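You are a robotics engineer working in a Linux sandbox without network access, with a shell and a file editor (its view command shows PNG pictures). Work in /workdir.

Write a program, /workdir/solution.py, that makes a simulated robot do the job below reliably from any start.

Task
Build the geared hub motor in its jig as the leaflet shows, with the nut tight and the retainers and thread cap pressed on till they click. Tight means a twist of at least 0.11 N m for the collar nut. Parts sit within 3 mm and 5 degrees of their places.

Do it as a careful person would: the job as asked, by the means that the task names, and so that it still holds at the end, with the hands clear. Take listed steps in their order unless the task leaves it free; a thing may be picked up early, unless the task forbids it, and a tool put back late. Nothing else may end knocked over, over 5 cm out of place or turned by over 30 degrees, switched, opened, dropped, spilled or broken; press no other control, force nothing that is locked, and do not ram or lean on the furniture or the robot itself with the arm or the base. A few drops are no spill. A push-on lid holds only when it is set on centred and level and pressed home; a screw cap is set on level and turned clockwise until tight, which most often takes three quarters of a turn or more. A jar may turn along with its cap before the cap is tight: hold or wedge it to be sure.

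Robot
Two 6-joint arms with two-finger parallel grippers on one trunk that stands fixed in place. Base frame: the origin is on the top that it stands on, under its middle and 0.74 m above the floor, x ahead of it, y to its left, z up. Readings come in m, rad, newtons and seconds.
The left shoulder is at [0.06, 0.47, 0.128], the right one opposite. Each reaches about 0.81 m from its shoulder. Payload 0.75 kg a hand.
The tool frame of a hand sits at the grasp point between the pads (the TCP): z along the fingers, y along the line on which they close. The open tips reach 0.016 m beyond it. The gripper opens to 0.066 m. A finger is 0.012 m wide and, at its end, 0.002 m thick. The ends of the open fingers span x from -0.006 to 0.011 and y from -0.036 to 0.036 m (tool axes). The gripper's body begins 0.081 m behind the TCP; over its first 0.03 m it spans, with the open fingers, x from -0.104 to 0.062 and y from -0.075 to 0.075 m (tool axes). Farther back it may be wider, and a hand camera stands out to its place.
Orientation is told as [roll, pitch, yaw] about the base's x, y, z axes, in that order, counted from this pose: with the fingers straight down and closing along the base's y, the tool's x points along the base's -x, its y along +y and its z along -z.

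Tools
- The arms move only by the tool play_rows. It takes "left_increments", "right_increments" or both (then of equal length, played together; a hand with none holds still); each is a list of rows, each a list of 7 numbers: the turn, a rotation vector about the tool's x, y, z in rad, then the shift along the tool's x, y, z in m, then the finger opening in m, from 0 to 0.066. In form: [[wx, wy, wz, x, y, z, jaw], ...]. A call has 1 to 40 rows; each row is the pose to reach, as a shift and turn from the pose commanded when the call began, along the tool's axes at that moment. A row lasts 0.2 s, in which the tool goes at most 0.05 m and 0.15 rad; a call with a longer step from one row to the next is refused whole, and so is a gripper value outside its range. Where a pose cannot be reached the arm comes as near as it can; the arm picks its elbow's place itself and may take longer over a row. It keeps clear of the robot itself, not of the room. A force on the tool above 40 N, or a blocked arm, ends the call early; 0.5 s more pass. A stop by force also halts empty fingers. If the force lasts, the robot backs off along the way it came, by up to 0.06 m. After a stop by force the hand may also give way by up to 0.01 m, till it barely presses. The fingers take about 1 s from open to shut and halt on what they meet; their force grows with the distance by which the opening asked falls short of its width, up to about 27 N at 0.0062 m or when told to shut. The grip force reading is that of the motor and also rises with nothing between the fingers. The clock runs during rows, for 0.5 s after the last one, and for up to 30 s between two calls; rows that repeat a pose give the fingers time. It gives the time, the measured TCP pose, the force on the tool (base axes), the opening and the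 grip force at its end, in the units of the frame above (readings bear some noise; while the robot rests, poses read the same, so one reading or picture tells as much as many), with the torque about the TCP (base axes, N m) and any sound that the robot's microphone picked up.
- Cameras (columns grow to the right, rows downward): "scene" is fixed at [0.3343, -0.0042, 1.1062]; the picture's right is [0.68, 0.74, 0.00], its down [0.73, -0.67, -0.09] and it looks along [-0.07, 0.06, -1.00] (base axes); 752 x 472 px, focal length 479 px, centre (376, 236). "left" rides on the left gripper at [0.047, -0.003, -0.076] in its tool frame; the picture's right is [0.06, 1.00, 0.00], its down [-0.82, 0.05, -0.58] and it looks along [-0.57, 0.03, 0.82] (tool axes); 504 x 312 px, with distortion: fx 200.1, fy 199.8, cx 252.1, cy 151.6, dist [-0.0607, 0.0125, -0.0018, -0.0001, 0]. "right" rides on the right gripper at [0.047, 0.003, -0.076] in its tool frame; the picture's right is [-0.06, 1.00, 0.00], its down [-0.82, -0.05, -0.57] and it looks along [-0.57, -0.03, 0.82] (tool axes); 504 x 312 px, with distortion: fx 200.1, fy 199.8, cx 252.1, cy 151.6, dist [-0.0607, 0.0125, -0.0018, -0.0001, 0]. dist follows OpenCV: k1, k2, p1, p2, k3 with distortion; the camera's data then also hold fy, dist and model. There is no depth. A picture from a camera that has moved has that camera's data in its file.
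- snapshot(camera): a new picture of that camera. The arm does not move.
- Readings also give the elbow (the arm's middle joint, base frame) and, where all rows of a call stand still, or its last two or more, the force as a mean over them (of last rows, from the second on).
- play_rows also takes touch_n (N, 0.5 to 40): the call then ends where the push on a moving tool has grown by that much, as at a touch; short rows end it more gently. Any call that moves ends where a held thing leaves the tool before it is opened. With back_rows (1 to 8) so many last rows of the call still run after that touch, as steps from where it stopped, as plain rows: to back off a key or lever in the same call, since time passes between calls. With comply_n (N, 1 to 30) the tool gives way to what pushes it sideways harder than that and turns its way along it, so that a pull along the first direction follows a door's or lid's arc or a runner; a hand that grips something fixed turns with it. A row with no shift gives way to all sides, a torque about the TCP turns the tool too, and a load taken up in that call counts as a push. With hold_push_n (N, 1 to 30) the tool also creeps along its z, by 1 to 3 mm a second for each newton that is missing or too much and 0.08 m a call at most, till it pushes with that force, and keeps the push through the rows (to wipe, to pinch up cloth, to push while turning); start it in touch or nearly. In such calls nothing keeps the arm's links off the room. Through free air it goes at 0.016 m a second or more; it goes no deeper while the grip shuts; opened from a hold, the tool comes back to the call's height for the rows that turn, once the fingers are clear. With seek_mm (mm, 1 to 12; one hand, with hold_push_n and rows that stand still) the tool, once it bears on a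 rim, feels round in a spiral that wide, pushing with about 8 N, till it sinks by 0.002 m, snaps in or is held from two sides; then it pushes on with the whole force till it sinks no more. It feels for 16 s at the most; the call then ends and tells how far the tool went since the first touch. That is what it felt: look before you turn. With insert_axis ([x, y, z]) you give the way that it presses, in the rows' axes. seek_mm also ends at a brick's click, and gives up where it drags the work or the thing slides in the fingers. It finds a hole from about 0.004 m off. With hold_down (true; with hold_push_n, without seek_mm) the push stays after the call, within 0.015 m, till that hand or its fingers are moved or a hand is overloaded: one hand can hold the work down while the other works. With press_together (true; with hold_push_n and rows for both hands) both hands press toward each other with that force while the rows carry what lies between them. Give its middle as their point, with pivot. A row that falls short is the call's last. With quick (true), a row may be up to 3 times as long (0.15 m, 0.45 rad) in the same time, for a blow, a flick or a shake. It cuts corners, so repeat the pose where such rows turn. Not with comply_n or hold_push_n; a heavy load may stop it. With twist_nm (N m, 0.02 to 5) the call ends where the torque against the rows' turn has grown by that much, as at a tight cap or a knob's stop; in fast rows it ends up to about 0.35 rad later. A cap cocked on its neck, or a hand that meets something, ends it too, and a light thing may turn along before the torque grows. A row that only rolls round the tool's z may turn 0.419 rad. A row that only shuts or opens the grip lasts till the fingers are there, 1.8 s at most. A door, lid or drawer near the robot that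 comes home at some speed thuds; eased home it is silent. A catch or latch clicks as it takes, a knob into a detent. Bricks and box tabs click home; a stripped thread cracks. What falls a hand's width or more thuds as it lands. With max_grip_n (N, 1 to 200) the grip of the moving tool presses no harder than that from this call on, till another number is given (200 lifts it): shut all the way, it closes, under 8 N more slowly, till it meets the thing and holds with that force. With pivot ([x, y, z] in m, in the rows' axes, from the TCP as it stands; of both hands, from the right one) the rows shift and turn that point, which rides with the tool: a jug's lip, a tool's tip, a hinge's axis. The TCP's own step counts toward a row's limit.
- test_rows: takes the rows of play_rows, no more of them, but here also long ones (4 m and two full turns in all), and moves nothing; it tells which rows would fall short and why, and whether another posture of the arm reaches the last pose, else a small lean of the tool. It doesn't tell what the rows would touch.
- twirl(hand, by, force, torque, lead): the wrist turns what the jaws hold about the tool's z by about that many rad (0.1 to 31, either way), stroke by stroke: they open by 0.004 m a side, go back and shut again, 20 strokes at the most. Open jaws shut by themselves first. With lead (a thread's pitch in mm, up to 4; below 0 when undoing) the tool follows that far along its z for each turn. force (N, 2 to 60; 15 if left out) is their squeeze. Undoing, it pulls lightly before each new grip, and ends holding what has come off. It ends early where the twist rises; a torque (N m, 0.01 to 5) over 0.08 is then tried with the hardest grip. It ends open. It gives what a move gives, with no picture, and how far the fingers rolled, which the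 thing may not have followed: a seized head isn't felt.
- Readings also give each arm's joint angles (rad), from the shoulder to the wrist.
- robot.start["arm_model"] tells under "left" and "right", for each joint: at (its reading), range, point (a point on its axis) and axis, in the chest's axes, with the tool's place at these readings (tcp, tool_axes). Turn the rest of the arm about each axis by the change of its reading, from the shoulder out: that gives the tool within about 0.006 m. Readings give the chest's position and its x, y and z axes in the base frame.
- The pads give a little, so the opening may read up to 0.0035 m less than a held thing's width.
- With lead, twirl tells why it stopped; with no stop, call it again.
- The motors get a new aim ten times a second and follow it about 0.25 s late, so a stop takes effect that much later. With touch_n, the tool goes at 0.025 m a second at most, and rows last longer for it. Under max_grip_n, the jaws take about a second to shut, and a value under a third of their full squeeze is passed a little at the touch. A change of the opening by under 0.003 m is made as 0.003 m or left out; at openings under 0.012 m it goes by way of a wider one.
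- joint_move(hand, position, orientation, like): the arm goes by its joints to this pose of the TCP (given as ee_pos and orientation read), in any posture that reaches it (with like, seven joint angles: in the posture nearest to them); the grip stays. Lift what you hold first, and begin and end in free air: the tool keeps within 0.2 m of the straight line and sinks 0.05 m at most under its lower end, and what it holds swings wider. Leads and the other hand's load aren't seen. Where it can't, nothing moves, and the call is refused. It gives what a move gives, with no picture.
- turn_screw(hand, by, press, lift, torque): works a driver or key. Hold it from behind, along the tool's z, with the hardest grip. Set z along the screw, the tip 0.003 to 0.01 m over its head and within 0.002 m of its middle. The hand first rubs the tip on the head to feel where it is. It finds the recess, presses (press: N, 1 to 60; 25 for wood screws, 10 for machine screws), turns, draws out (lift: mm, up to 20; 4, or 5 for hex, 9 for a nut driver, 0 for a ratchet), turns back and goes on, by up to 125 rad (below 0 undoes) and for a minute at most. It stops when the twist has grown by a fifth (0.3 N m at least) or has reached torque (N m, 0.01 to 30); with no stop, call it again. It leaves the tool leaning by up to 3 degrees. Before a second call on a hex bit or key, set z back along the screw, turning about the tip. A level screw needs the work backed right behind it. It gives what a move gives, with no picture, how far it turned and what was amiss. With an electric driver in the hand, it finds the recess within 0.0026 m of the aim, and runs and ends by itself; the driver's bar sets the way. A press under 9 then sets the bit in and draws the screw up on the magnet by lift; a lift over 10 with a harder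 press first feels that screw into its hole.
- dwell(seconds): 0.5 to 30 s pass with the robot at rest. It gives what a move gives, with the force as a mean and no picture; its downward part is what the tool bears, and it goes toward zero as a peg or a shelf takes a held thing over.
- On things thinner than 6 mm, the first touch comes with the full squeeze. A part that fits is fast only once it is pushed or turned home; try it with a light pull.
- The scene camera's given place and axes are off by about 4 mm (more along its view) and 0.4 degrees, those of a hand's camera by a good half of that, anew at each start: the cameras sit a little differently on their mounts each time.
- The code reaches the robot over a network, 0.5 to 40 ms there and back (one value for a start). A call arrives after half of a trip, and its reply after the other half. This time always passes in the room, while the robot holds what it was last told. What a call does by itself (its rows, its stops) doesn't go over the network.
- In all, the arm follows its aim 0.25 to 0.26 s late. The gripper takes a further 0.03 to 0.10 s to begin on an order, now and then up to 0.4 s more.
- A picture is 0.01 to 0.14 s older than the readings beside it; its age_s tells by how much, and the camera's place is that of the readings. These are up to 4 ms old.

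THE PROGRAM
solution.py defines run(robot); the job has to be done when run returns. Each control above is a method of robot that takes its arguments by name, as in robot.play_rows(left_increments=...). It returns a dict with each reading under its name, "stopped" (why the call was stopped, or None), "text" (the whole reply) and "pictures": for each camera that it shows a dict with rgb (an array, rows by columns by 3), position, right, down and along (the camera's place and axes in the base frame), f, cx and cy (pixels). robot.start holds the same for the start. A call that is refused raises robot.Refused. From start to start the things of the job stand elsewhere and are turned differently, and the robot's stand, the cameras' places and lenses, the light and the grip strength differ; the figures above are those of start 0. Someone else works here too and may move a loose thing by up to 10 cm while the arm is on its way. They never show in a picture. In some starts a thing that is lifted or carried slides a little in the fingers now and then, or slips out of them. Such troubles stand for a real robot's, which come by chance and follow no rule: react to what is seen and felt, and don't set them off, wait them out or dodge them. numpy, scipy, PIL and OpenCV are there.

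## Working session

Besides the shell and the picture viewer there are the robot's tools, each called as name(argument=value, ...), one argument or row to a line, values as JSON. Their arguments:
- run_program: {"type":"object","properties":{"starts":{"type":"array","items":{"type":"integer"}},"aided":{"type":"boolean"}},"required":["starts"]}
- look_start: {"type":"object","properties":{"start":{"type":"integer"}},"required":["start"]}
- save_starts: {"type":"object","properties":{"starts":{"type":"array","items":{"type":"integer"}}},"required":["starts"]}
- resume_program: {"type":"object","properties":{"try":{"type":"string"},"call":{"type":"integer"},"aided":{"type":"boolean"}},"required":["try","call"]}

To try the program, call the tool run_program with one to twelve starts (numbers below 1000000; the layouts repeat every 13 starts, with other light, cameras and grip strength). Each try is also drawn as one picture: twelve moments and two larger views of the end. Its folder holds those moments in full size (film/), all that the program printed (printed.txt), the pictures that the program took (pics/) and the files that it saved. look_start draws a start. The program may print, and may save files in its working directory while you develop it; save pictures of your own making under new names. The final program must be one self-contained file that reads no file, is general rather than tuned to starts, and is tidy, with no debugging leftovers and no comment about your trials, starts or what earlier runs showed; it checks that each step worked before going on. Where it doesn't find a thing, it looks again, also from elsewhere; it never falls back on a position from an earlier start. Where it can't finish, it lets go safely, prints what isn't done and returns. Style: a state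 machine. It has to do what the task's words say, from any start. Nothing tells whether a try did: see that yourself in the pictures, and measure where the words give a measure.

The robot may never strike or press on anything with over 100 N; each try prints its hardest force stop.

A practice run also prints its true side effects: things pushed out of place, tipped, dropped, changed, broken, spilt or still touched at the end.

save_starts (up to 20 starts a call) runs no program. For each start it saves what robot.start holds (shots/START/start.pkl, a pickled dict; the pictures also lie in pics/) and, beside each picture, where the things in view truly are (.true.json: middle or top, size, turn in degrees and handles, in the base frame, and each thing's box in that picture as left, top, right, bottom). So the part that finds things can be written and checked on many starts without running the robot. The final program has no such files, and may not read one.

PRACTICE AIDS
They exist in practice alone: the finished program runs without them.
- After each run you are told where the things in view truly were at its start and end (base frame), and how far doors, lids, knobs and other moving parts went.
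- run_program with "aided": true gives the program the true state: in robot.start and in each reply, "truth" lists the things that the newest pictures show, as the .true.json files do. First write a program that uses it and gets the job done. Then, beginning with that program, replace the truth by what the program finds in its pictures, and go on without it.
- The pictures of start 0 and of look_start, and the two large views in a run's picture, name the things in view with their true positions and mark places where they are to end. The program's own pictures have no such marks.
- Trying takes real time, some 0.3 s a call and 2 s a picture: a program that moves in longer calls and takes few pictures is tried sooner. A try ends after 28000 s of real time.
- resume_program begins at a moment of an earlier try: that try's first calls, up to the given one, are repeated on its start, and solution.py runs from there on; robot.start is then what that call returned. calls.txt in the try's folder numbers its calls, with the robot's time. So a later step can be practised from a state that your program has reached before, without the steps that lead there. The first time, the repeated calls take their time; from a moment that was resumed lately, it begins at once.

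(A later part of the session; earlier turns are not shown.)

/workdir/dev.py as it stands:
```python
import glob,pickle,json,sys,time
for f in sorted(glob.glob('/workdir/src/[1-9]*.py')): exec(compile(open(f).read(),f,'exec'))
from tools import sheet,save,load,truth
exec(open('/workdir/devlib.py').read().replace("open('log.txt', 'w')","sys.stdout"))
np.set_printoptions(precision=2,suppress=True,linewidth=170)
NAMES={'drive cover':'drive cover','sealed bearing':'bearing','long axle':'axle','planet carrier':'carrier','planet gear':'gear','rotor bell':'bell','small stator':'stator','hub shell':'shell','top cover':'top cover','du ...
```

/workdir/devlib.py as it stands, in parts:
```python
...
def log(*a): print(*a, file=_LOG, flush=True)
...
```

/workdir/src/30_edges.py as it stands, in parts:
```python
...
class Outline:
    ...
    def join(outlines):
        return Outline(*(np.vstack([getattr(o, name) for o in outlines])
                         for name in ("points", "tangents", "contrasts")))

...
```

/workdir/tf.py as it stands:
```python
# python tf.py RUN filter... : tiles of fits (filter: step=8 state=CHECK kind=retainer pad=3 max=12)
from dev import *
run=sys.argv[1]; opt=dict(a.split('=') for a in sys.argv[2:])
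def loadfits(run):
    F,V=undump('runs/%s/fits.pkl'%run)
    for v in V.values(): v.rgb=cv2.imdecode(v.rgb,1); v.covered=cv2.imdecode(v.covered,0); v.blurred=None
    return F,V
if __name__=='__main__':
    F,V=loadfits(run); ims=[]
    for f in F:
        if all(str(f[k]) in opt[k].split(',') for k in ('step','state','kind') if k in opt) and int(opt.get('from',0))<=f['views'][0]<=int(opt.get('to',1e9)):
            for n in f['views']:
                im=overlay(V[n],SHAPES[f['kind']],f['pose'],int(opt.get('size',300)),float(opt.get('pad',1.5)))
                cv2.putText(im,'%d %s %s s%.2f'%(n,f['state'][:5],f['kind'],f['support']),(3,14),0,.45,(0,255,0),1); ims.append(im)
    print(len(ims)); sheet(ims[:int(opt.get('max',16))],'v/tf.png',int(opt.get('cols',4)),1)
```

run_program(
  starts=[13,14,15,16,17,18,19,20,21,22],
  aided=true,
)

```text
start 13: the program ran to its end; ended at 1108 s after 649 calls; force stops 0; side effects: none; picture: runs/047_start13/film.png
truly, at the start (base frame, m): drive cover middle [0.31, -0.119, 0.009], turned 90.0 degrees; sealed bearing middle [0.157, -0.111, 0.005], turned 121.0 degrees; long axle middle [0.065, -0.235, 0.101], turned 90.0 degrees; planet carrier middle [0.295, -0.278, 0.019], turned 61.0 degrees; planet gear middle [0.158, -0.186, 0.006], turned 77.0 degrees; planet gear middle [0.198, -0.254, 0.006], turned 71.0 degrees; planet gear middle [0.1, -0.345, 0.006], turned 58.0 degrees; rotor bell middle [0.065, -0.15, 0.034], turned 90.0 degrees; small stator middle [0.3, 0.19, 0.019], turned 85.0 degrees; hub shell middle [0.013, 0.153, 0.046], turned 70.0 degrees; top cover middle [0.309, 0.307, 0.008], turned 93.0 degrees; sealed bearing middle [0.178, 0.17, 0.005], turned 122.0 degrees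; dust seal middle [0.206, 0.344, 0.005], turned 107.0 degrees; thick washer middle [0.2, 0.425, 0.016], turned 90.0 degrees; gear retainer middle [0.272, 0.124, 0.005], turned 80.0 degrees; gear retainer middle [0.349, 0.021, 0.005], turned 97.0 degrees
truly, at the end (base frame, m): drive cover middle [0.17, 0.04, 0.049], turned 106.0 degrees; sealed bearing middle [0.157, -0.111, 0.005], turned 121.0 degrees; long axle middle [0.17, 0.04, 0.105], turned 91.0 degrees; planet carrier middle [0.17, 0.04, 0.082], turned -74.0 degrees; planet gear middle [0.199, 0.049, 0.079], turned 10.0 degrees; planet gear middle [0.148, 0.061, 0.079], turned 177.0 degrees; planet gear middle [0.163, 0.011, 0.079], turned -136.0 degrees; rotor bell middle [0.17, 0.041, 0.099], turned 114.0 degrees; small stator middle [0.17, 0.04, 0.119], turned 72.0 degrees; hub shell middle [0.013, 0.153, 0.046], turned 70.0 degrees; top cover middle [0.309, 0.307, 0.008], turned 93.0 degrees; dust seal middle [0.206, 0.344, 0.005], turned 107.0 degrees; brass spacer middle [0.209, 0.233, 0.007], turned 60.0 degrees; thick washer middle [0.2, 0.425, 0.016], turned 90.0 degrees; collar nut middle [0.137, 0.363, 0.007], turned 84.0 degrees; thread cap middle [0.233, 0.479, 0.007], turned 112.0 degrees
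Stopped: the stator would not go home. Not fitted: stator, shell, top cover, bearing, seal, spacer, washer, nut, cap.
calls 649 real 1743 cpu 144 mem 357 7pres:l; the commanded pose is now the measured one 7pres 10set_ 11reac 11sear 11set_ 11pres 11pres 11pres 11pres

start 14: the program ran to its end; ended at 1116 s after 669 calls; force stops 0; side effects: none; picture: runs/047_start14/film.png
truly, at the start (base frame, m): drive cover middle [0.277, -0.145, 0.009], turned 92.0 degrees; sealed bearing middle [0.056, -0.065, 0.005], turned 90.0 degrees; long axle middle [0.065, -0.235, 0.101], turned 90.0 degrees; planet carrier middle [0.315, -0.28, 0.019], turned 111.0 degrees; planet gear middle [0.159, -0.161, 0.006], turned 62.0 degrees; planet gear middle [0.172, -0.23, 0.006], turned 60.0 degrees; planet gear middle [0.125, -0.311, 0.006], turned 98.0 degrees; rotor bell middle [0.065, -0.15, 0.034], turned 90.0 degrees; small stator middle [0.32, 0.188, 0.019], turned 105.0 degrees; hub shell middle [0.035, 0.194, 0.046], turned 72.0 degrees; top cover middle [0.303, 0.323, 0.008], turned 88.0 degrees; sealed bearing middle [0.169, 0.23, 0.005], turned 123.0 degrees; dust seal middle [0.168, 0.371, 0.005], turned 100.0 degrees; brass spacer middle [0.108, 0.358, 0.007], turned 97.0 degrees; thick washer middle [0.2, 0.425, 0.016], turned 90.0 degrees; gear retainer middle [0.361, 0.022, 0.005], turned 87.0 degrees
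truly, at the end (base frame, m): drive cover middle [0.17, 0.04, 0.049], turned 107.0 degrees; long axle middle [0.17, 0.04, 0.105], turned 90.0 degrees; planet carrier middle [0.17, 0.04, 0.082], turned -75.0 degrees; planet gear middle [0.199, 0.047, 0.079], turned -11.0 degrees; planet gear middle [0.149, 0.06, 0.079], turned -163.0 degrees; rotor bell middle [0.17, 0.039, 0.099], turned 113.0 degrees; small stator middle [0.17, 0.04, 0.119], turned 75.0 degrees; hub shell middle [0.035, 0.194, 0.046], turned 72.0 degrees; top cover middle [0.303, 0.323, 0.008], turned 88.0 degrees; sealed bearing middle [0.169, 0.23, 0.005], turned 123.0 degrees; dust seal middle [0.168, 0.371, 0.005], turned 100.0 degrees; brass spacer middle [0.108, 0.358, 0.007], turned 97.0 degrees; thick washer middle [0.2, 0.425, 0.016], turned 90.0 degrees; collar nut middle [0.164, 0.292, 0.007], turned 66.0 degrees
Stopped: the stator would not go home. Not fitted: stator, shell, top cover, bearing, seal, spacer, washer, nut, cap.
calls 669 real 1798 cpu 141 mem 359 7pres 8inse 9inse 9inse 9inse 9inse 9inse 11pres 11pres 11pres 11pres

start 15: the program ran to its end; ended at 1141 s after 656 calls; force stops 7, the hardest at 40 N; side effects: none; picture: runs/047_start15/film.png
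truly, at the start (base frame, m): drive cover middle [0.313, -0.159, 0.009], turned 92.0 degrees; sealed bearing middle [0.052, -0.112, 0.005], turned 92.0 degrees; long axle middle [0.065, -0.285, 0.101], turned 90.0 degrees; planet carrier middle [0.306, -0.351, 0.019], turned 68.0 degrees; planet gear middle [0.155, -0.133, 0.006], turned 78.0 degrees; planet gear middle [0.195, -0.232, 0.006], turned 115.0 degrees; planet gear middle [0.199, -0.331, 0.006], turned 76.0 degrees; rotor bell middle [0.065, -0.2, 0.034], turned 90.0 degrees; small stator middle [0.336, 0.155, 0.019], turned 105.0 degrees; hub shell middle [0.018, 0.166, 0.046], turned 110.0 degrees; top cover middle [0.293, 0.292, 0.008], turned 92.0 degrees; sealed bearing middle [0.235, 0.128, 0.005], turned 56.0 degrees; dust seal middle [0.173, 0.242, 0.005], turned 102.0 degrees; thick washer middle [0.2, 0.375, 0.016], turned 90.0 degrees; gear retainer middle [0.345, -0.019, 0.005], turned 102.0 degrees; gear retainer middle [0.306, -0.066, 0.005], turned 112.0 degrees
truly, at the end (base frame, m): drive cover middle [0.17, -0.01, 0.049], turned 122.0 degrees; long axle middle [0.17, -0.01, 0.105], turned 92.0 degrees; planet carrier middle [0.17, -0.01, 0.082], turned -68.0 degrees; planet gear middle [0.166, -0.04, 0.079], turned -22.0 degrees; planet gear middle [0.198, 0.001, 0.079], turned 2.0 degrees; planet gear middle [0.147, 0.008, 0.079], turned 171.0 degrees; rotor bell middle [0.065, -0.2, 0.034], turned 156.0 degrees; small stator middle [0.336, 0.155, 0.019], turned 105.0 degrees; hub shell middle [0.018, 0.166, 0.046], turned 110.0 degrees; top cover middle [0.293, 0.292, 0.008], turned 92.0 degrees; sealed bearing middle [0.235, 0.128, 0.005], turned 56.0 degrees; dust seal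 middle [0.173, 0.242, 0.005], turned 102.0 degrees; thick washer middle [0.2, 0.375, 0.016], turned 90.0 degrees; gear retainer middle [0.198, 0.001, 0.09], turned 21.0 degrees; gear retainer middle [0.166, -0.04, 0.09], turned 114.0 degrees; collar nut middle [0.111, 0.354, 0.007], turned 114.0 degrees
Stopped: the left arm was stopped: stopped in row 4 (left hand): the force on the tool passed its limit at 40 N (the readings are from after the stop); the commanded pose is now the measured one. Not fitted: bell, stator, shell, top cover, bearing, seal, spacer, washer, nut, cap.
calls 656 real 1612 cpu 148 mem 336  commanded pose is now the measured one 10carr:); the commanded pose is now the measured one 10carr:l; the commanded pose is now the measured one 10reco 10sear 10set_ 10carr:); the commanded pose is now the measured one 10carr:); the commanded pose is now the measured one 10reco 10sear 10set_ 10set_ 10carr:); the commanded pose is now the measured one 10reco:l; the commanded pose is now the measured one 10reco 10sear 10carr:); the commanded pose is now the measured one 10reco:l; the commanded pose is now the measured one 10reco 10sear 10carr:); the commanded pose is now the measured one 10set_

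start 16: the program ran to its end; ended at 1265 s after 708 calls; force stops 0; side effects: none; picture: runs/047_start16/film.png
truly, at the start (base frame, m): drive cover middle [0.299, -0.14, 0.009], turned 96.0 degrees; sealed bearing middle [0.156, -0.081, 0.005], turned 109.0 degrees; long axle middle [0.065, -0.235, 0.101], turned 90.0 degrees; planet carrier middle [0.324, -0.304, 0.019], turned 101.0 degrees; planet gear middle [0.154, -0.163, 0.006], turned 94.0 degrees; planet gear middle [0.146, -0.247, 0.006], turned 104.0 degrees; planet gear middle [0.068, -0.314, 0.006], turned 81.0 degrees; rotor bell middle [0.065, -0.15, 0.034], turned 90.0 degrees; small stator middle [0.317, 0.183, 0.019], turned 77.0 degrees; hub shell middle [0.022, 0.229, 0.046], turned 85.0 degrees; top cover middle [0.312, 0.321, 0.008], turned 98.0 degrees; sealed bearing middle [0.144, 0.219, 0.005], turned 106.0 degrees; dust seal middle [0.146, 0.283, 0.005], turned 85.0 degrees; brass spacer middle [0.125, 0.337, 0.007], turned 74.0 degrees; thick washer middle [0.2, 0.425, 0.016], turned 90.0 degrees; gear retainer middle [0.362, 0.026, 0.005], turned 109.0 degrees
truly, at the end (base frame, m): drive cover middle [0.17, 0.04, 0.049], turned 126.0 degrees; sealed bearing middle [0.156, -0.081, 0.005], turned 109.0 degrees; long axle middle [0.17, 0.04, 0.105], turned 93.0 degrees; planet carrier middle [0.17, 0.04, 0.082], turned -69.0 degrees; planet gear middle [0.147, 0.059, 0.079], turned -129.0 degrees; planet gear middle [0.165, 0.011, 0.079], turned -25.0 degrees; planet gear middle [0.198, 0.051, 0.079], turned 14.0 degrees; rotor bell middle [0.17, 0.04, 0.099], turned 108.0 degrees; small stator middle [0.17, 0.04, 0.119], turned 47.0 degrees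; hub shell middle [0.022, 0.229, 0.046], turned 85.0 degrees; top cover middle [0.312, 0.321, 0.008], turned 98.0 degrees; dust seal middle [0.146, 0.283, 0.005], turned 85.0 degrees; brass spacer middle [0.125, 0.337, 0.007], turned 74.0 degrees; thick washer middle [0.2, 0.425, 0.016], turned 90.0 degrees; collar nut middle [0.201, 0.296, 0.007], turned 109.0 degrees; thread cap middle [0.272, 0.451, 0.007], turned 80.0 degrees
Stopped: the stator would not go home. Not fitted: stator, shell, top cover, bearing, seal, spacer, washer, nut, cap.
calls 708 real 1772 cpu 147 mem 377 7pres 10carr:l; the commanded pose is now the measured one 10reco 10sear 10carr:l; the commanded pose is now the measured one 10reco 10sear 10carr:l; the commanded pose is now the measured one 10reco 10sear 10carr:l; the commanded pose is now the measured one 10reco 10sear 11pres 11pres 11pres 11pres

start 17: the program ran to its end; ended at 1214 s after 730 calls; force stops 3, the hardest at 40 N; side effects: none; picture: runs/047_start17/film.png
truly, at the start (base frame, m): drive cover middle [0.329, -0.217, 0.009], turned 87.0 degrees; sealed bearing middle [0.236, -0.151, 0.005], turned 96.0 degrees; long axle middle [0.115, -0.285, 0.101], turned 90.0 degrees; planet carrier middle [0.343, -0.372, 0.019], turned 64.0 degrees; planet gear middle [0.22, -0.225, 0.006], turned 122.0 degrees; planet gear middle [0.228, -0.288, 0.006], turned 83.0 degrees; planet gear middle [0.169, -0.387, 0.006], turned 82.0 degrees; rotor bell middle [0.115, -0.2, 0.034], turned 90.0 degrees; small stator middle [0.352, 0.104, 0.019], turned 89.0 degrees; hub shell middle [0.062, 0.16, 0.046], turned 95.0 degrees; top cover middle [0.351, 0.282, 0.008], turned 102.0 degrees; sealed bearing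 middle [0.269, 0.111, 0.005], turned 87.0 degrees; dust seal middle [0.105, 0.3, 0.005], turned 91.0 degrees; brass spacer middle [0.204, 0.165, 0.007], turned 83.0 degrees; thick washer middle [0.25, 0.375, 0.016], turned 90.0 degrees; gear retainer middle [0.332, -0.094, 0.005], turned 76.0 degrees
truly, at the end (base frame, m): drive cover middle [0.22, -0.009, 0.049], turned 117.0 degrees; long axle middle [0.22, -0.01, 0.105], turned 89.0 degrees; planet carrier middle [0.22, -0.01, 0.082], turned -79.0 degrees; planet gear middle [0.201, 0.012, 0.079], turned -139.0 degrees; planet gear middle [0.249, -0.005, 0.079], turned 33.0 degrees; rotor bell middle [0.22, -0.01, 0.099], turned 126.0 degrees; small stator middle [0.22, -0.01, 0.12], turned 58.0 degrees; hub shell middle [0.062, 0.16, 0.046], turned 95.0 degrees; top cover middle [0.351, 0.282, 0.008], turned 102.0 degrees; sealed bearing middle [0.269, 0.111, 0.005], turned 87.0 degrees; dust seal middle [0.105, 0.3, 0.005], turned 91.0 degrees; brass spacer middle [0.204, 0.165, 0.007], turned 83.0 degrees; thick washer middle [0.25, 0.375, 0.016], turned 90.0 degrees; gear retainer middle [0.201, 0.013, 0.09], turned 83.0 degrees; gear retainer middle [0.25, -0.005, 0.09], turned 29.0 degrees; collar nut middle [0.178, 0.255, 0.007], turned 85.0 degrees
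Stopped: the stator would not go home. Not fitted: stator, shell, top cover, bearing, seal, spacer, washer, nut, cap.
calls 730 real 1720 cpu 137 mem 359 7pres 10carr:); the commanded pose is now the measured one 10reco 10sear 10carr:); the commanded pose is now the measured one 10carr:l; the commanded pose is now the measured one 10reco 10sear 10carr:); the commanded pose is now the measured one 10carr:l; the commanded pose is now the measured one 10reco 10sear 11pres 11pres 11pres 11pres

start 18: the program ran to its end; ended at 1226 s after 677 calls; force stops 0; side effects: none; picture: runs/047_start18/film.png
truly, at the start (base frame, m): drive cover middle [0.311, -0.124, 0.009], turned 79.0 degrees; sealed bearing middle [0.159, -0.073, 0.005], turned 90.0 degrees; long axle middle [0.065, -0.235, 0.101], turned 90.0 degrees; planet carrier middle [0.342, -0.267, 0.019], turned 90.0 degrees; planet gear middle [0.183, -0.152, 0.006], turned 57.0 degrees; planet gear middle [0.18, -0.221, 0.006], turned 120.0 degrees; planet gear middle [0.229, -0.299, 0.006], turned 70.0 degrees; rotor bell middle [0.065, -0.15, 0.034], turned 90.0 degrees; small stator middle [0.317, 0.181, 0.019], turned 103.0 degrees; hub shell middle [0.047, 0.225, 0.046], turned 108.0 degrees; top cover middle [0.296, 0.323, 0.008], turned 83.0 degrees; sealed bearing middle [0.187, 0.223, 0.005], turned 108.0 degrees; dust seal middle [0.171, 0.368, 0.005], turned 86.0 degrees; brass spacer middle [0.179, 0.281, 0.007], turned 95.0 degrees; thick washer middle [0.2, 0.425, 0.016], turned 90.0 degrees; gear retainer middle [0.219, -0.1, 0.005], turned 93.0 degrees
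truly, at the end (base frame, m): drive cover middle [0.17, 0.04, 0.049], turned 93.0 degrees; sealed bearing middle [0.159, -0.073, 0.005], turned 90.0 degrees; long axle middle [0.17, 0.04, 0.105], turned 89.0 degrees; planet carrier middle [0.17, 0.039, 0.082], turned -75.0 degrees; planet gear middle [0.162, 0.011, 0.079], turned -95.0 degrees; planet gear middle [0.199, 0.047, 0.079], turned 45.0 degrees; planet gear middle [0.149, 0.06, 0.079], turned -142.0 degrees; rotor bell middle [0.17, 0.039, 0.099], turned 134.0 degrees; small stator middle [0.17, 0.04, 0.119], turned 73.0 degrees; hub shell middle [0.047, 0.225, 0.046], turned 108.0 degrees; top cover middle [0.296, 0.323, 0.008], turned 83.0 degrees; dust seal middle [0.171, 0.368, 0.005], turned 86.0 degrees; brass spacer middle [0.179, 0.281, 0.007], turned 95.0 degrees; thick washer middle [0.2, 0.425, 0.016], turned 90.0 degrees; gear retainer middle [0.199, 0.047, 0.09], turned -47.0 degrees; gear retainer middle [0.162, 0.01, 0.09], turned 103.0 degrees
Stopped: the stator would not go home. Not fitted: stator, shell, top cover, bearing, seal, spacer, washer, nut, cap.
calls 677 real 1765 cpu 151 mem 370 5inse 10reac 10sear 10reac 10sear 10reac 10sear 10set_ 10set_ 11pres 11pres 11pres 11pres

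start 19: the program ran to its end; ended at 1150 s after 629 calls; force stops 8, the hardest at 40 N; side effects: none; picture: runs/047_start19/film.png
truly, at the start (base frame, m): drive cover middle [0.288, -0.176, 0.009], turned 98.0 degrees; long axle middle [0.065, -0.285, 0.101], turned 90.0 degrees; planet carrier middle [0.302, -0.304, 0.019], turned 87.0 degrees; planet gear middle [0.18, -0.222, 0.006], turned 87.0 degrees; planet gear middle [0.215, -0.283, 0.006], turned 80.0 degrees; planet gear middle [0.249, -0.391, 0.006], turned 109.0 degrees; rotor bell middle [0.065, -0.2, 0.034], turned 90.0 degrees; small stator middle [0.322, 0.105, 0.019], turned 84.0 degrees; hub shell middle [0.006, 0.179, 0.046], turned 71.0 degrees; top cover middle [0.278, 0.259, 0.008], turned 93.0 degrees; sealed bearing middle [0.19, 0.134, 0.005], turned 63.0 degrees; dust seal middle [0.181, 0.232, 0.005], turned 108.0 degrees; brass spacer middle [0.041, 0.308, 0.007], turned 81.0 degrees; thick washer middle [0.2, 0.375, 0.016], turned 90.0 degrees; gear retainer middle [0.305, -0.056, 0.005], turned 86.0 degrees; gear retainer middle [0.357, -0.035, 0.005], turned 124.0 degrees
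truly, at the end (base frame, m): drive cover middle [0.17, -0.01, 0.049], turned 128.0 degrees; long axle middle [0.17, -0.01, 0.105], turned 88.0 degrees; planet carrier middle [0.17, -0.01, 0.082], turned -73.0 degrees; planet gear middle [0.163, -0.039, 0.079], turned -106.0 degrees; planet gear middle [0.199, -0.001, 0.079], turned -22.0 degrees; planet gear middle [0.148, 0.011, 0.079], turned -144.0 degrees; rotor bell middle [0.065, -0.2, 0.034], turned 90.0 degrees; small stator middle [0.322, 0.105, 0.019], turned 84.0 degrees; hub shell middle [0.006, 0.179, 0.046], turned 71.0 degrees; top cover middle [0.278, 0.259, 0.008], turned 93.0 degrees; sealed bearing middle [0.19, 0.134, 0.005], turned 63.0 degrees; dust seal middle [0.181, 0.232, 0.005], turned 108.0 degrees; brass spacer middle [0.041, 0.308, 0.007], turned 81.0 degrees; gear retainer middle [0.148, 0.011, 0.09], turned 87.0 degrees; gear retainer middle [0.199, -0.001, 0.09], turned 41.0 degrees; gear retainer middle [0.163, -0.039, 0.09], turned 76.0 degrees
Stopped: the left arm was stopped: stopped in row 4 (left hand): the held thing left the tool; the commanded pose is now the measured one. Not fitted: bell, stator, shell, top cover, bearing, seal, spacer, washer, nut, cap.
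calls 629 real 1560 cpu 140 mem 340 red one 10reco 10sear 10carr:); the commanded pose is now the measured one 10carr:); the commanded pose is now the measured one 10reco:l; the commanded pose is now the measured one 10reco 10sear 10carr:); the commanded pose is now the measured one 10reco:l; the commanded pose is now the measured one 10reco 10sear 10carr:); the commanded pose is now the measured one 10carr:); the commanded pose is now the measured one 10reco:l; the commanded pose is now the measured one 10reco 10sear 10carr:); the commanded pose is now the measured one 10set_ 10carr:l; the commanded pose is now the measured one

start 20: the program ran to its end; ended at 1197 s after 695 calls; force stops 2, the hardest at 40 N; side effects: none; picture: runs/047_start20/film.png
truly, at the start (base frame, m): drive cover middle [0.291, -0.172, 0.009], turned 78.0 degrees; sealed bearing middle [0.142, -0.071, 0.005], turned 87.0 degrees; long axle middle [0.065, -0.235, 0.101], turned 90.0 degrees; planet carrier middle [0.306, -0.302, 0.019], turned 90.0 degrees; planet gear middle [0.172, -0.134, 0.006], turned 104.0 degrees; planet gear middle [0.172, -0.21, 0.006], turned 113.0 degrees; planet gear middle [0.166, -0.296, 0.006], turned 130.0 degrees; rotor bell middle [0.065, -0.15, 0.034], turned 90.0 degrees; small stator middle [0.33, 0.154, 0.019], turned 89.0 degrees; hub shell middle [0.016, 0.147, 0.046], turned 76.0 degrees; top cover middle [0.32, 0.304, 0.008], turned 91.0 degrees; sealed bearing middle [0.176, 0.157, 0.005], turned 98.0 degrees; dust seal middle [0.178, 0.266, 0.005], turned 57.0 degrees; brass spacer middle [-0.005, 0.325, 0.007], turned 118.0 degrees; thick washer middle [0.2, 0.425, 0.016], turned 90.0 degrees; gear retainer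 middle [0.329, -0.071, 0.005], turned 123.0 degrees
truly, at the end (base frame, m): drive cover middle [0.17, 0.04, 0.049], turned 108.0 degrees; sealed bearing middle [0.142, -0.071, 0.005], turned 87.0 degrees; long axle middle [0.17, 0.04, 0.105], turned 90.0 degrees; planet carrier middle [0.17, 0.04, 0.082], turned -66.0 degrees; planet gear middle [0.145, 0.058, 0.079], turned 112.0 degrees; planet gear middle [0.197, 0.053, 0.079], turned 34.0 degrees; rotor bell middle [0.169, 0.04, 0.099], turned 132.0 degrees; small stator middle [0.17, 0.04, 0.119], turned 57.0 degrees; hub shell middle [0.016, 0.147, 0.046], turned 76.0 degrees; top cover middle [0.32, 0.304, 0.008], turned 91.0 degrees; dust seal middle [0.178, 0.266, 0.005], turned 57.0 degrees; brass spacer middle [-0.005, 0.325, 0.007], turned 118.0 degrees; thick washer middle [0.2, 0.425, 0.016], turned 90.0 degrees; collar nut middle [0.132, 0.334, 0.007], turned 64.0 degrees
Stopped: the stator would not go home. Not fitted: stator, shell, top cover, bearing, seal, spacer, washer, nut, cap.
calls 695 real 1783 cpu 146 mem 358 5inse 7inse 10carr:); the commanded pose is now the measured one 10reco:l; the commanded pose is now the measured one 10reco 10sear 10carr:); the commanded pose is now the measured one 10reco:l; the commanded pose is now the measured one 10reco 10sear 10inse 11pres 11pres 11pres 11pres

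start 21: the program ran to its end; ended at 947 s after 449 calls; force stops 1, the hardest at 40 N; side effects: none; picture: runs/047_start21/film.png
truly, at the start (base frame, m): drive cover middle [0.301, -0.142, 0.009], turned 74.0 degrees; long axle middle [0.065, -0.235, 0.101], turned 90.0 degrees; planet carrier middle [0.281, -0.313, 0.019], turned 76.0 degrees; planet gear middle [0.171, -0.174, 0.006], turned 105.0 degrees; planet gear middle [0.154, -0.252, 0.006], turned 78.0 degrees; planet gear middle [0.156, -0.31, 0.006], turned 86.0 degrees; rotor bell middle [0.065, -0.15, 0.034], turned 90.0 degrees; small stator middle [0.296, 0.191, 0.019], turned 98.0 degrees; hub shell middle [-0.007, 0.168, 0.046], turned 90.0 degrees; top cover middle [0.304, 0.332, 0.008], turned 87.0 degrees; sealed bearing middle [0.158, 0.227, 0.005], turned 122.0 degrees; dust seal middle [0.173, 0.303, 0.005], turned 117.0 degrees; brass spacer middle [0.059, 0.305, 0.007], turned 59.0 degrees; thick washer middle [0.2, 0.425, 0.016], turned 90.0 degrees; gear retainer middle [0.335, -0.019, 0.005], turned 50.0 degrees; gear retainer middle [0.29, 0.017, 0.005], turned 64.0 degrees
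truly, at the end (base frame, m): drive cover middle [0.17, 0.04, 0.049], turned 89.0 degrees; sealed bearing middle [0.176, -0.073, 0.005], turned 85.0 degrees; long axle middle [0.17, 0.04, 0.105], turned 90.0 degrees; planet carrier middle [0.17, 0.04, 0.082], turned 15.0 degrees; planet gear middle [0.193, 0.061, 0.079], turned 160.0 degrees; planet gear middle [0.149, 0.019, 0.079], turned -56.0 degrees; planet gear middle [0.156, -0.31, 0.006], turned 86.0 degrees; rotor bell middle [0.065, -0.15, 0.034], turned 90.0 degrees; small stator middle [0.296, 0.191, 0.019], turned 98.0 degrees; hub shell middle [-0.007, 0.168, 0.046], turned 90.0 degrees; top cover middle [0.304, 0.332, 0.008], turned 87.0 degrees; dust seal middle [0.173, 0.303, 0.005], turned 117.0 degrees; brass spacer middle [0.059, 0.305, 0.007], turned 59.0 degrees; thick washer middle [0.2, 0.425, 0.016], turned 90.0 degrees; gear retainer middle [0.335, -0.019, 0.005], turned 50.0 degrees; gear retainer middle [0.29, 0.017, 0.005], turned 64.0 degrees
Stopped: the gear was not where it should be. Not fitted: gear, gear, retainer, retainer, retainer, bell, stator, shell, top cover, bearing, seal, spacer, washer, nut, cap.
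calls 449 real 1221 cpu 126 mem 342 5rele:); the commanded pose is now the measured one 5chec 5chec 5sear 5sear 5sear 5sear 5sear 5sear

start 22: the program ran to its end; ended at 1408 s after 916 calls; force stops 1, the hardest at 40 N; side effects: none; picture: runs/047_start22/film.png
truly, at the start (base frame, m): drive cover middle [0.295, -0.217, 0.009], turned 94.0 degrees; sealed bearing middle [0.186, -0.222, 0.005], turned 97.0 degrees; long axle middle [0.065, -0.335, 0.101], turned 90.0 degrees; planet carrier middle [0.28, -0.354, 0.019], turned 99.0 degrees; planet gear middle [0.179, -0.289, 0.006], turned 96.0 degrees; planet gear middle [0.157, -0.346, 0.006], turned 79.0 degrees; planet gear middle [0.266, -0.453, 0.006], turned 57.0 degrees; rotor bell middle [0.065, -0.25, 0.034], turned 90.0 degrees; small stator middle [0.284, 0.085, 0.019], turned 86.0 degrees; hub shell middle [0.033, 0.14, 0.046], turned 89.0 degrees; top cover middle [0.304, 0.206, 0.008], turned 92.0 degrees; sealed bearing middle [0.169, 0.126, 0.005], turned 114.0 degrees; dust seal middle [0.162, 0.214, 0.005], turned 122.0 degrees; brass spacer middle [0.071, 0.27, 0.007], turned 105.0 degrees; thick washer middle [0.2, 0.325, 0.016], turned 90.0 degrees; gear retainer middle [0.304, -0.12, 0.005], turned 127.0 degrees
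truly, at the end (base frame, m): sealed bearing middle [0.17, -0.06, 0.144], turned 127.0 degrees; long axle middle [0.17, -0.06, 0.105], turned 90.0 degrees; hub shell middle [0.17, -0.06, 0.091], turned 93.0 degrees; top cover middle [0.17, -0.06, 0.141], turned 62.0 degrees; dust seal middle [0.167, -0.049, 0.167], turned -151.0 degrees; brass spacer middle [0.071, 0.27, 0.007], turned 105.0 degrees; thick washer middle [0.2, 0.325, 0.016], turned 90.0 degrees; collar nut middle [0.112, 0.335, 0.007], turned 121.0 degrees; thread cap middle [0.249, 0.338, 0.007], turned 75.0 degrees
Stopped: the seal cannot be fitted as it is held. Not fitted: seal, spacer, washer, nut, cap.
calls 916 real 2442 cpu 178 mem 371 ured one 11carr:d; the commanded pose is now the measured one 11set_ 11carr:d; the commanded pose is now the measured one 11carr:d; the commanded pose is now the measured one 11carr:d; the commanded pose is now the measured one 11set_ 12carr:d; the commanded pose is now the measured one 12carr:d; the commanded pose is now the measured one 12carr:d; the commanded pose is now the measured one 15ASTRAY 15detour 15set_ 15set_ 15set_ 15set_ 15set_ 15set_ 15set_ 15set_ 15set_ 15set_ 15set_ 15set_ 15set_ 15set_ 15set_ 15set_ 15set_ 15set_ 15set_ 15set_ 15set_ 15set_ 15set_ 15set_ 15set_ 15set_ 15set_
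```

```bash
cd /workdir; cat > lg.py <<'E'
# python lg.py RUN step [maxlines] : log of one step without look lines
import sys,re
run,step=sys.argv[1:3]; a=int(sys.argv[3]) if len(sys.argv)>3 else 0; n=int(sys.argv[4]) if len(sys.argv)>4 else 60; out=[]; cur=None
for l in open('runs/%s/log.txt'%run):
    m=re.match(r'([A-Z_]+) (\d+) ',l)
    if m: cur=m.group(2); l=re.sub(r' t \d+ real.*','',l)
    if cur==step and not l.startswith('    look'): out.append(re.sub(r'\[ ','[',re.sub(r' +',' ',l.strip().replace('the commanded pose is now the measured one','').replace('(the readings are from after the stop)','')))[:170])
print(len(out),'lines'); print('\n'.join(out[a:a+n]))
E
grep -h "fit stator" runs/047_start1[3468]/log.txt | cut -c1-170 | awk 'NR%3==0' | head -24; python lg.py 047_start16 10 0 34
```

```text
    fit stator s0.68 n196 at [333.1 117.8   0. ] d [0.3 0.2 0. ] [0. 0. 0.] tilt 0.0 ERR [-0.  -0.3  0. ] tilt 0
    fit stator s0.68 n159 at [331.4 119.8  30.8] d [ 0.2 -0.4 -0.8] [-1.3 -0.7  0. ] tilt 0.5 ERR [ 0.3 -0.2 -0.2] tilt 1
    fit stator s0.64 n159 at [332.6 118.   10.2] d [ 0. -0. -0.] [-0.1  0.   0. ] tilt 0.2 ERR [ 0.5 -0.1 -0.8] tilt 1
    fit stator s0.53 n162 at [332.  119.1   0. ] d [0.  0.1 0. ] [0. 0. 0.] tilt 0.0 ERR [-0.1  0.   0. ] tilt 0
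    fit stator s0.63 n158 at [169.9  40.1 207.6] d [ 0.1  0.  -0. ] [-0.  -0.5  0. ] tilt 1.2 ERR [-0.1 -0.3 -0.4] tilt 2
    fit stator s0.48 n314 at [167.5  40.8 105. ] d [-0.2  0.   0.3] [-0.1 -0.1 -0. ] tilt 3.0 ERR [0.1 1.4 4. ] tilt 0
    fit stator s0.45 n301 at [167.4  40.2 104.1] d [-0.2  0.8  3.6] [-2.  -2.4 -0. ] tilt 3.3 ERR [-1.1  1.5  4.1] tilt 0
    fit stator s0.49 n300 at [167.5  40.5 104.8] d [-0.2 -0.   0.3] [-0.4  0.7 -0. ] tilt 3.8 ERR [0.6 2.2 4.8] tilt 0
    fit stator s0.49 n307 at [167.5  40.3 104.3] d [-0.2  0.8  3.8] [-1.6 -2.8  0. ] tilt 3.5 ERR [-1.1  1.5  4.3] tilt 0
    fit stator s0.42 n160 at [318.6 190.7   0. ] d [-0.  -0.2  0. ] [0. 0. 0.] tilt 0.0 ERR [-0.2 -0.4  0. ] tilt 0
    fit stator s0.62 n157 at [167.7  42.4 207. ] d [-0.  0.  0.] [-0.1  0.1 -0. ] tilt 0.6 ERR [ 0.6  0.2 -0. ] tilt 2
    fit stator s0.53 n312 at [169.8  41.8 104.6] d [ 0.1 -0.1  0.2] [-0.2 -0.2 -0. ] tilt 2.2 ERR [-1.   1.3  4.6] tilt 0
    fit stator s0.54 n312 at [169.8  41.8 104.4] d [-0.5  0.2  3.9] [-1.7 -1.4  0. ] tilt 2.1 ERR [-0.8  1.3  4.4] tilt 0
    fit stator s0.53 n314 at [169.9  41.5 104.1] d [ 0.1 -0.2  0.1] [-0.3 -0.4  0. ] tilt 2.6 ERR [-1.   1.1  4.1] tilt 0
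    fit stator s0.54 n314 at [169.7  41.8 104.4] d [-0.6  0.2  3.9] [-1.6 -1.4  0. ] tilt 2.0 ERR [-1.   0.4  4.4] tilt 0
    fit stator s0.48 n159 at [324.4 179.    0. ] d [0.3 0.2 0. ] [0. 0. 0.] tilt 0.0 ERR [ 0.2 -0.5  0. ] tilt 0
    fit stator s0.68 n159 at [177.6  40.3 209.3] d [ 0.4 -1.2  1. ] [-2.9 -0.8 -0. ] tilt 2.5 ERR [ 0.9  0.4 -0.7] tilt 2
    fit stator s0.46 n313 at [176.2  37.6 105.1] d [-0.3  0.1  0.3] [-0.7  0.6  0. ] tilt 2.6 ERR [0.5 1.8 5.1] tilt 1
    fit stator s0.50 n314 at [176.5  37.4 104.6] d [0.  1.  4.1] [-1.8  0.9  0. ] tilt 2.1 ERR [0.5 1.5 4.6] tilt 0
    fit stator s0.50 n311 at [176.3  37.6 105.3] d [ 0.1 -0.   0.2] [-0.3 -0.4 -0. ] tilt 2.6 ERR [-0.6  1.6  5.2] tilt 0
    fit stator s0.51 n314 at [176.5  37.3 104.8] d [0.  0.7 4.3] [-1.8  1.2  0. ] tilt 2.3 ERR [0.7 1.4 4.7] tilt 0
    fit stator s0.48 n161 at [320.1 180.9   0. ] d [-0.2  0.1  0. ] [0. 0. 0.] tilt 0.0 ERR [-0.1 -0.4  0. ] tilt 0
    fit stator s0.61 n156 at [171.8  40.  207.4] d [-0.1 -0.1 -0.1] [-0.4  0.4 -0. ] tilt 0.5 ERR [ 0.5 -0.3 -0.6] tilt 2
    fit stator s0.54 n310 at [173.4  39.8 104.4] d [ 0.1 -0.2  0.2] [-0.2 -0.5  0. ] tilt 3.2 ERR [-0.9  1.1  4.4] tilt 1
149 lines
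CHOOSE 10 bell call 455
plan left to axle m3.6 at [70. -152. 8.] lean 40 twist -5 -> -6
REACH 10 bell call 455
fit bell s0.37 n185 at [70.2 -152.3 8. ] d [0.5 -0.2 0. ] [0. 0. 0.] tilt 0.0 ERR [0.2 0.3 -0.5] tilt 0
GRASP 10 bell call 459
460 tip [40.7 1. 67.4] F [-0.3 4.7 0.1] T 0.04 w 22.5
461 tip [41.4 -1.7 69.9] F [-0.2 -0.5 -0.3] T -0.05 w 22.5
462 tip [42. 0.4 67.2] F [-1. 0.1 0.9] T 0.00 w 22.5
463 tip [41.9 -0.3 46.9] F [-0.5 -0.9 1.7] T -0.01 w 22.5
464 tip [41.8 -1. 46.2] F [-1.2 -3.7 -0.5] T 0.27 w 7.0
fit bell s0.15 n80 at [70.2 -151.7 8. ] d [-0. 0.7 0. ] [0. 0. 0.] tilt 0.0 ERR [0.1 -0. -0.5] tilt 4
466 part [-183.5 107.9 16.2] tilt 3.8 F [0.4 -16.2 -18.4] T 0.39 w 7.5
CARRY 10 bell call 466
fit bell s0.14 n132 at [71. -152.9 12.4] d [3.6 -6.5 -4.2] [-6.3 -5. 2.8] tilt 4.8 ERR [0.1 -0.1 2.9] tilt 5
fit bell s0.43 n150 at [70.4 -154.6 10. ] d [3. -8.2 -6.6] [-8.8 -4.2 2.6] tilt 6.1 ERR [-0.1 -0.7 0.3] tilt 5
SETBACK the left arm was stopped: stopped in row 6 (left hand): the held thing left the tool; 
RECOVER 10 bell call 468
469 part [-189. 105.5 89.5] tilt 5.4 F [-0.4 -1.4 -2. ] T 0.00 w 0.0
SEARCH 10 bell call 469
fit bell s0.57 n660 at [70.1 -151.9 8. ] d [5. 3.6 0. ] [0. 0. 0.] tilt 0.0 ERR [0.1 0.7 -0.5] tilt 0
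fit bell s0.08 n649 at [61.5 -121.9 8. ] d [-2. -1. 0.] [0. 0. 0.] tilt 0.0 ERR [-8.5 30.7 -0.5] tilt 0
fit bell s0.17 n658 at [68.6 -146.6 0. ] d [2. 2.9 0. ] [0. 0. 0.] tilt 0.0 ERR [-1.4 6.1 -8.5] tilt 0
fit bell s0.08 n644 at [59.5 -114.8 0. ] d [-1.1 0.1 0. ] [0. 0. 0.] tilt 0.0 ERR [-10.5 37.8 -8.5] tilt 0
missing [] truth [('rotor bell', [0.065, -0.15, 0.034], 0)]
CHOOSE 10 bell call 476
plan left to axle m3.6 at [70. -152. 8.] lean 40 twist -5 -> -6
REACH 10 bell call 476
fit bell s0.38 n188 at [70. -152.6 8. ] d [-0.1 -0.7 0. ] [0. 0. 0.] tilt 0.0 ERR [-0.1 0. -0.5] tilt 0
GRASP 10 bell call 480
481 tip [37.9 -1.3 68. ] F [-1. 4.5 -0.1] T 0.00 w 22.0
482 tip [41. -0.9 68.2] F [0.1 2.1 0.4] T -0.04 w 22.0
483 tip [41.5 -1.4 47.2] F [-1.1 -1. 2.1] T 0.03 w 22.0
484 tip [41.7 -0. 45.6] F [-0.4 -2.7 -0.5] T -0.01 w 22.0
485 tip [41.9 -0.2 50.9] F [0.8 -6.4 -1.6] T -0.03 w 22.0
```

```bash
cd /workdir && for s in 13 14 15 16 17 18 19 20 22; do echo "== $s"; python lg.py 047_start$s 10 0 999 | grep -E "^plan|^[0-9]+ part.*w [0-9]|^CARRY|SETBACK|^ALIGN|^RELEASE|^SET_ASIDE" | awk '/^plan/{print; f=1; next} f&&/ part /{print; f=0}' | head -4; done
```

```text
== 13
plan left to axle m3.5 at [63. -151. 8.] lean 40 twist -33 -> -19
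456 part [-187.1 102.4 41.9] tilt 1.0 F [0. -1.7 -7.6] T 0.03 w 6.6
plan left to axle m3.5 at [64. -151. 8.] lean 40 twist -33 -> -19
483 part [-185.8 103.4 46.3] tilt 0.6 F [0.5 -1.6 -6.8] T 0.06 w 6.6
== 14
plan left to axle m3.5 at [66. -148. 8.] lean 40 twist -34 -> -19
534 part [-186. 103.3 41.7] tilt 0.8 F [0.1 -0.9 -7.7] T 0.06 w 6.6
== 15
plan left to axle m3.7 at [67. -201. 8.] lean 40 twist -4 -> 12
461 part [-182.9 109.8 20.3] tilt 3.8 F [-1.4 -11.7 -19.3] T 0.44 w 8.2
plan left to axle m3.7 at [67. -200. 8.] lean 40 twist -4 -> 12
489 part [-183.3 106.3 24.4] tilt 3.2 F [0.3 -10. -9.4] T 0.02 w 6.8
== 16
plan left to axle m3.6 at [70. -152. 8.] lean 40 twist -5 -> -6
466 part [-183.5 107.9 16.2] tilt 3.8 F [0.4 -16.2 -18.4] T 0.39 w 7.5
plan left to axle m3.6 at [70. -152. 8.] lean 40 twist -5 -> -6
489 part [-183.3 109. 16.1] tilt 4.0 F [1.1 -22.4 -18.5] T 0.43 w 8.0
== 17
plan left to axle m3.7 at [105. -199. 8.] lean 40 twist -0 -> 17
494 part [-184.5 102.5 23.3] tilt 3.3 F [1.2 -8.3 -7.8] T 0.03 w 7.0
plan left to axle m3.7 at [105. -200. 8.] lean 40 twist -0 -> 17
519 part [-182.9 101.8 16.2] tilt 3.4 F [1.6 -20.5 -15.2] T -0.35 w 7.0
== 18
plan left to axle m3.5 at [68. -149. 8.] lean 40 twist -34 -> 10
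plan left to axle m3.5 at [68. -149. 8.] lean 40 twist -34 -> 10
plan left to axle m3.5 at [68. -150. 8.] lean 40 twist -34 -> 10
plan left to axle m3.5 at [68. -149. 8.] lean 40 twist -34 -> 10
== 19
plan left to axle m3.6 at [65. -199. 8.] lean 40 twist -4 -> 12
474 part [-184.2 109.4 18.7] tilt 3.4 F [-0.3 -14.6 -16.9] T 0.39 w 7.7
plan left to axle m3.6 at [65. -199. 8.] lean 40 twist -4 -> 12
499 part [-186.3 106.8 27.9] tilt 2.8 F [1.3 -11. -5.9] T 0.01 w 0.0
== 20
plan left to axle m3.5 at [59. -149. 8.] lean 40 twist -33 -> 10
497 part [-184.7 104.4 24.2] tilt 2.9 F [0.5 -9.7 -10.7] T 0.15 w 6.4
plan left to axle m3.5 at [59. -150. 8.] lean 40 twist -33 -> 10
520 part [-184.6 105. 22.6] tilt 2.9 F [1.8 -9.8 -13.2] T 0.27 w 7.8
== 22
plan right to axle m3.5 at [70. -248. 8.] lean -40 twist -33 -> -73
455 part [-188.9 105.7 55.8] tilt 0.2 F [0.4 0. -5.9] T 0.00 w 7.1
```

```bash
cd /workdir && python tf.py 047_start14 kind=bell pad=1.3 size=400 max=8
```

```text
12
```

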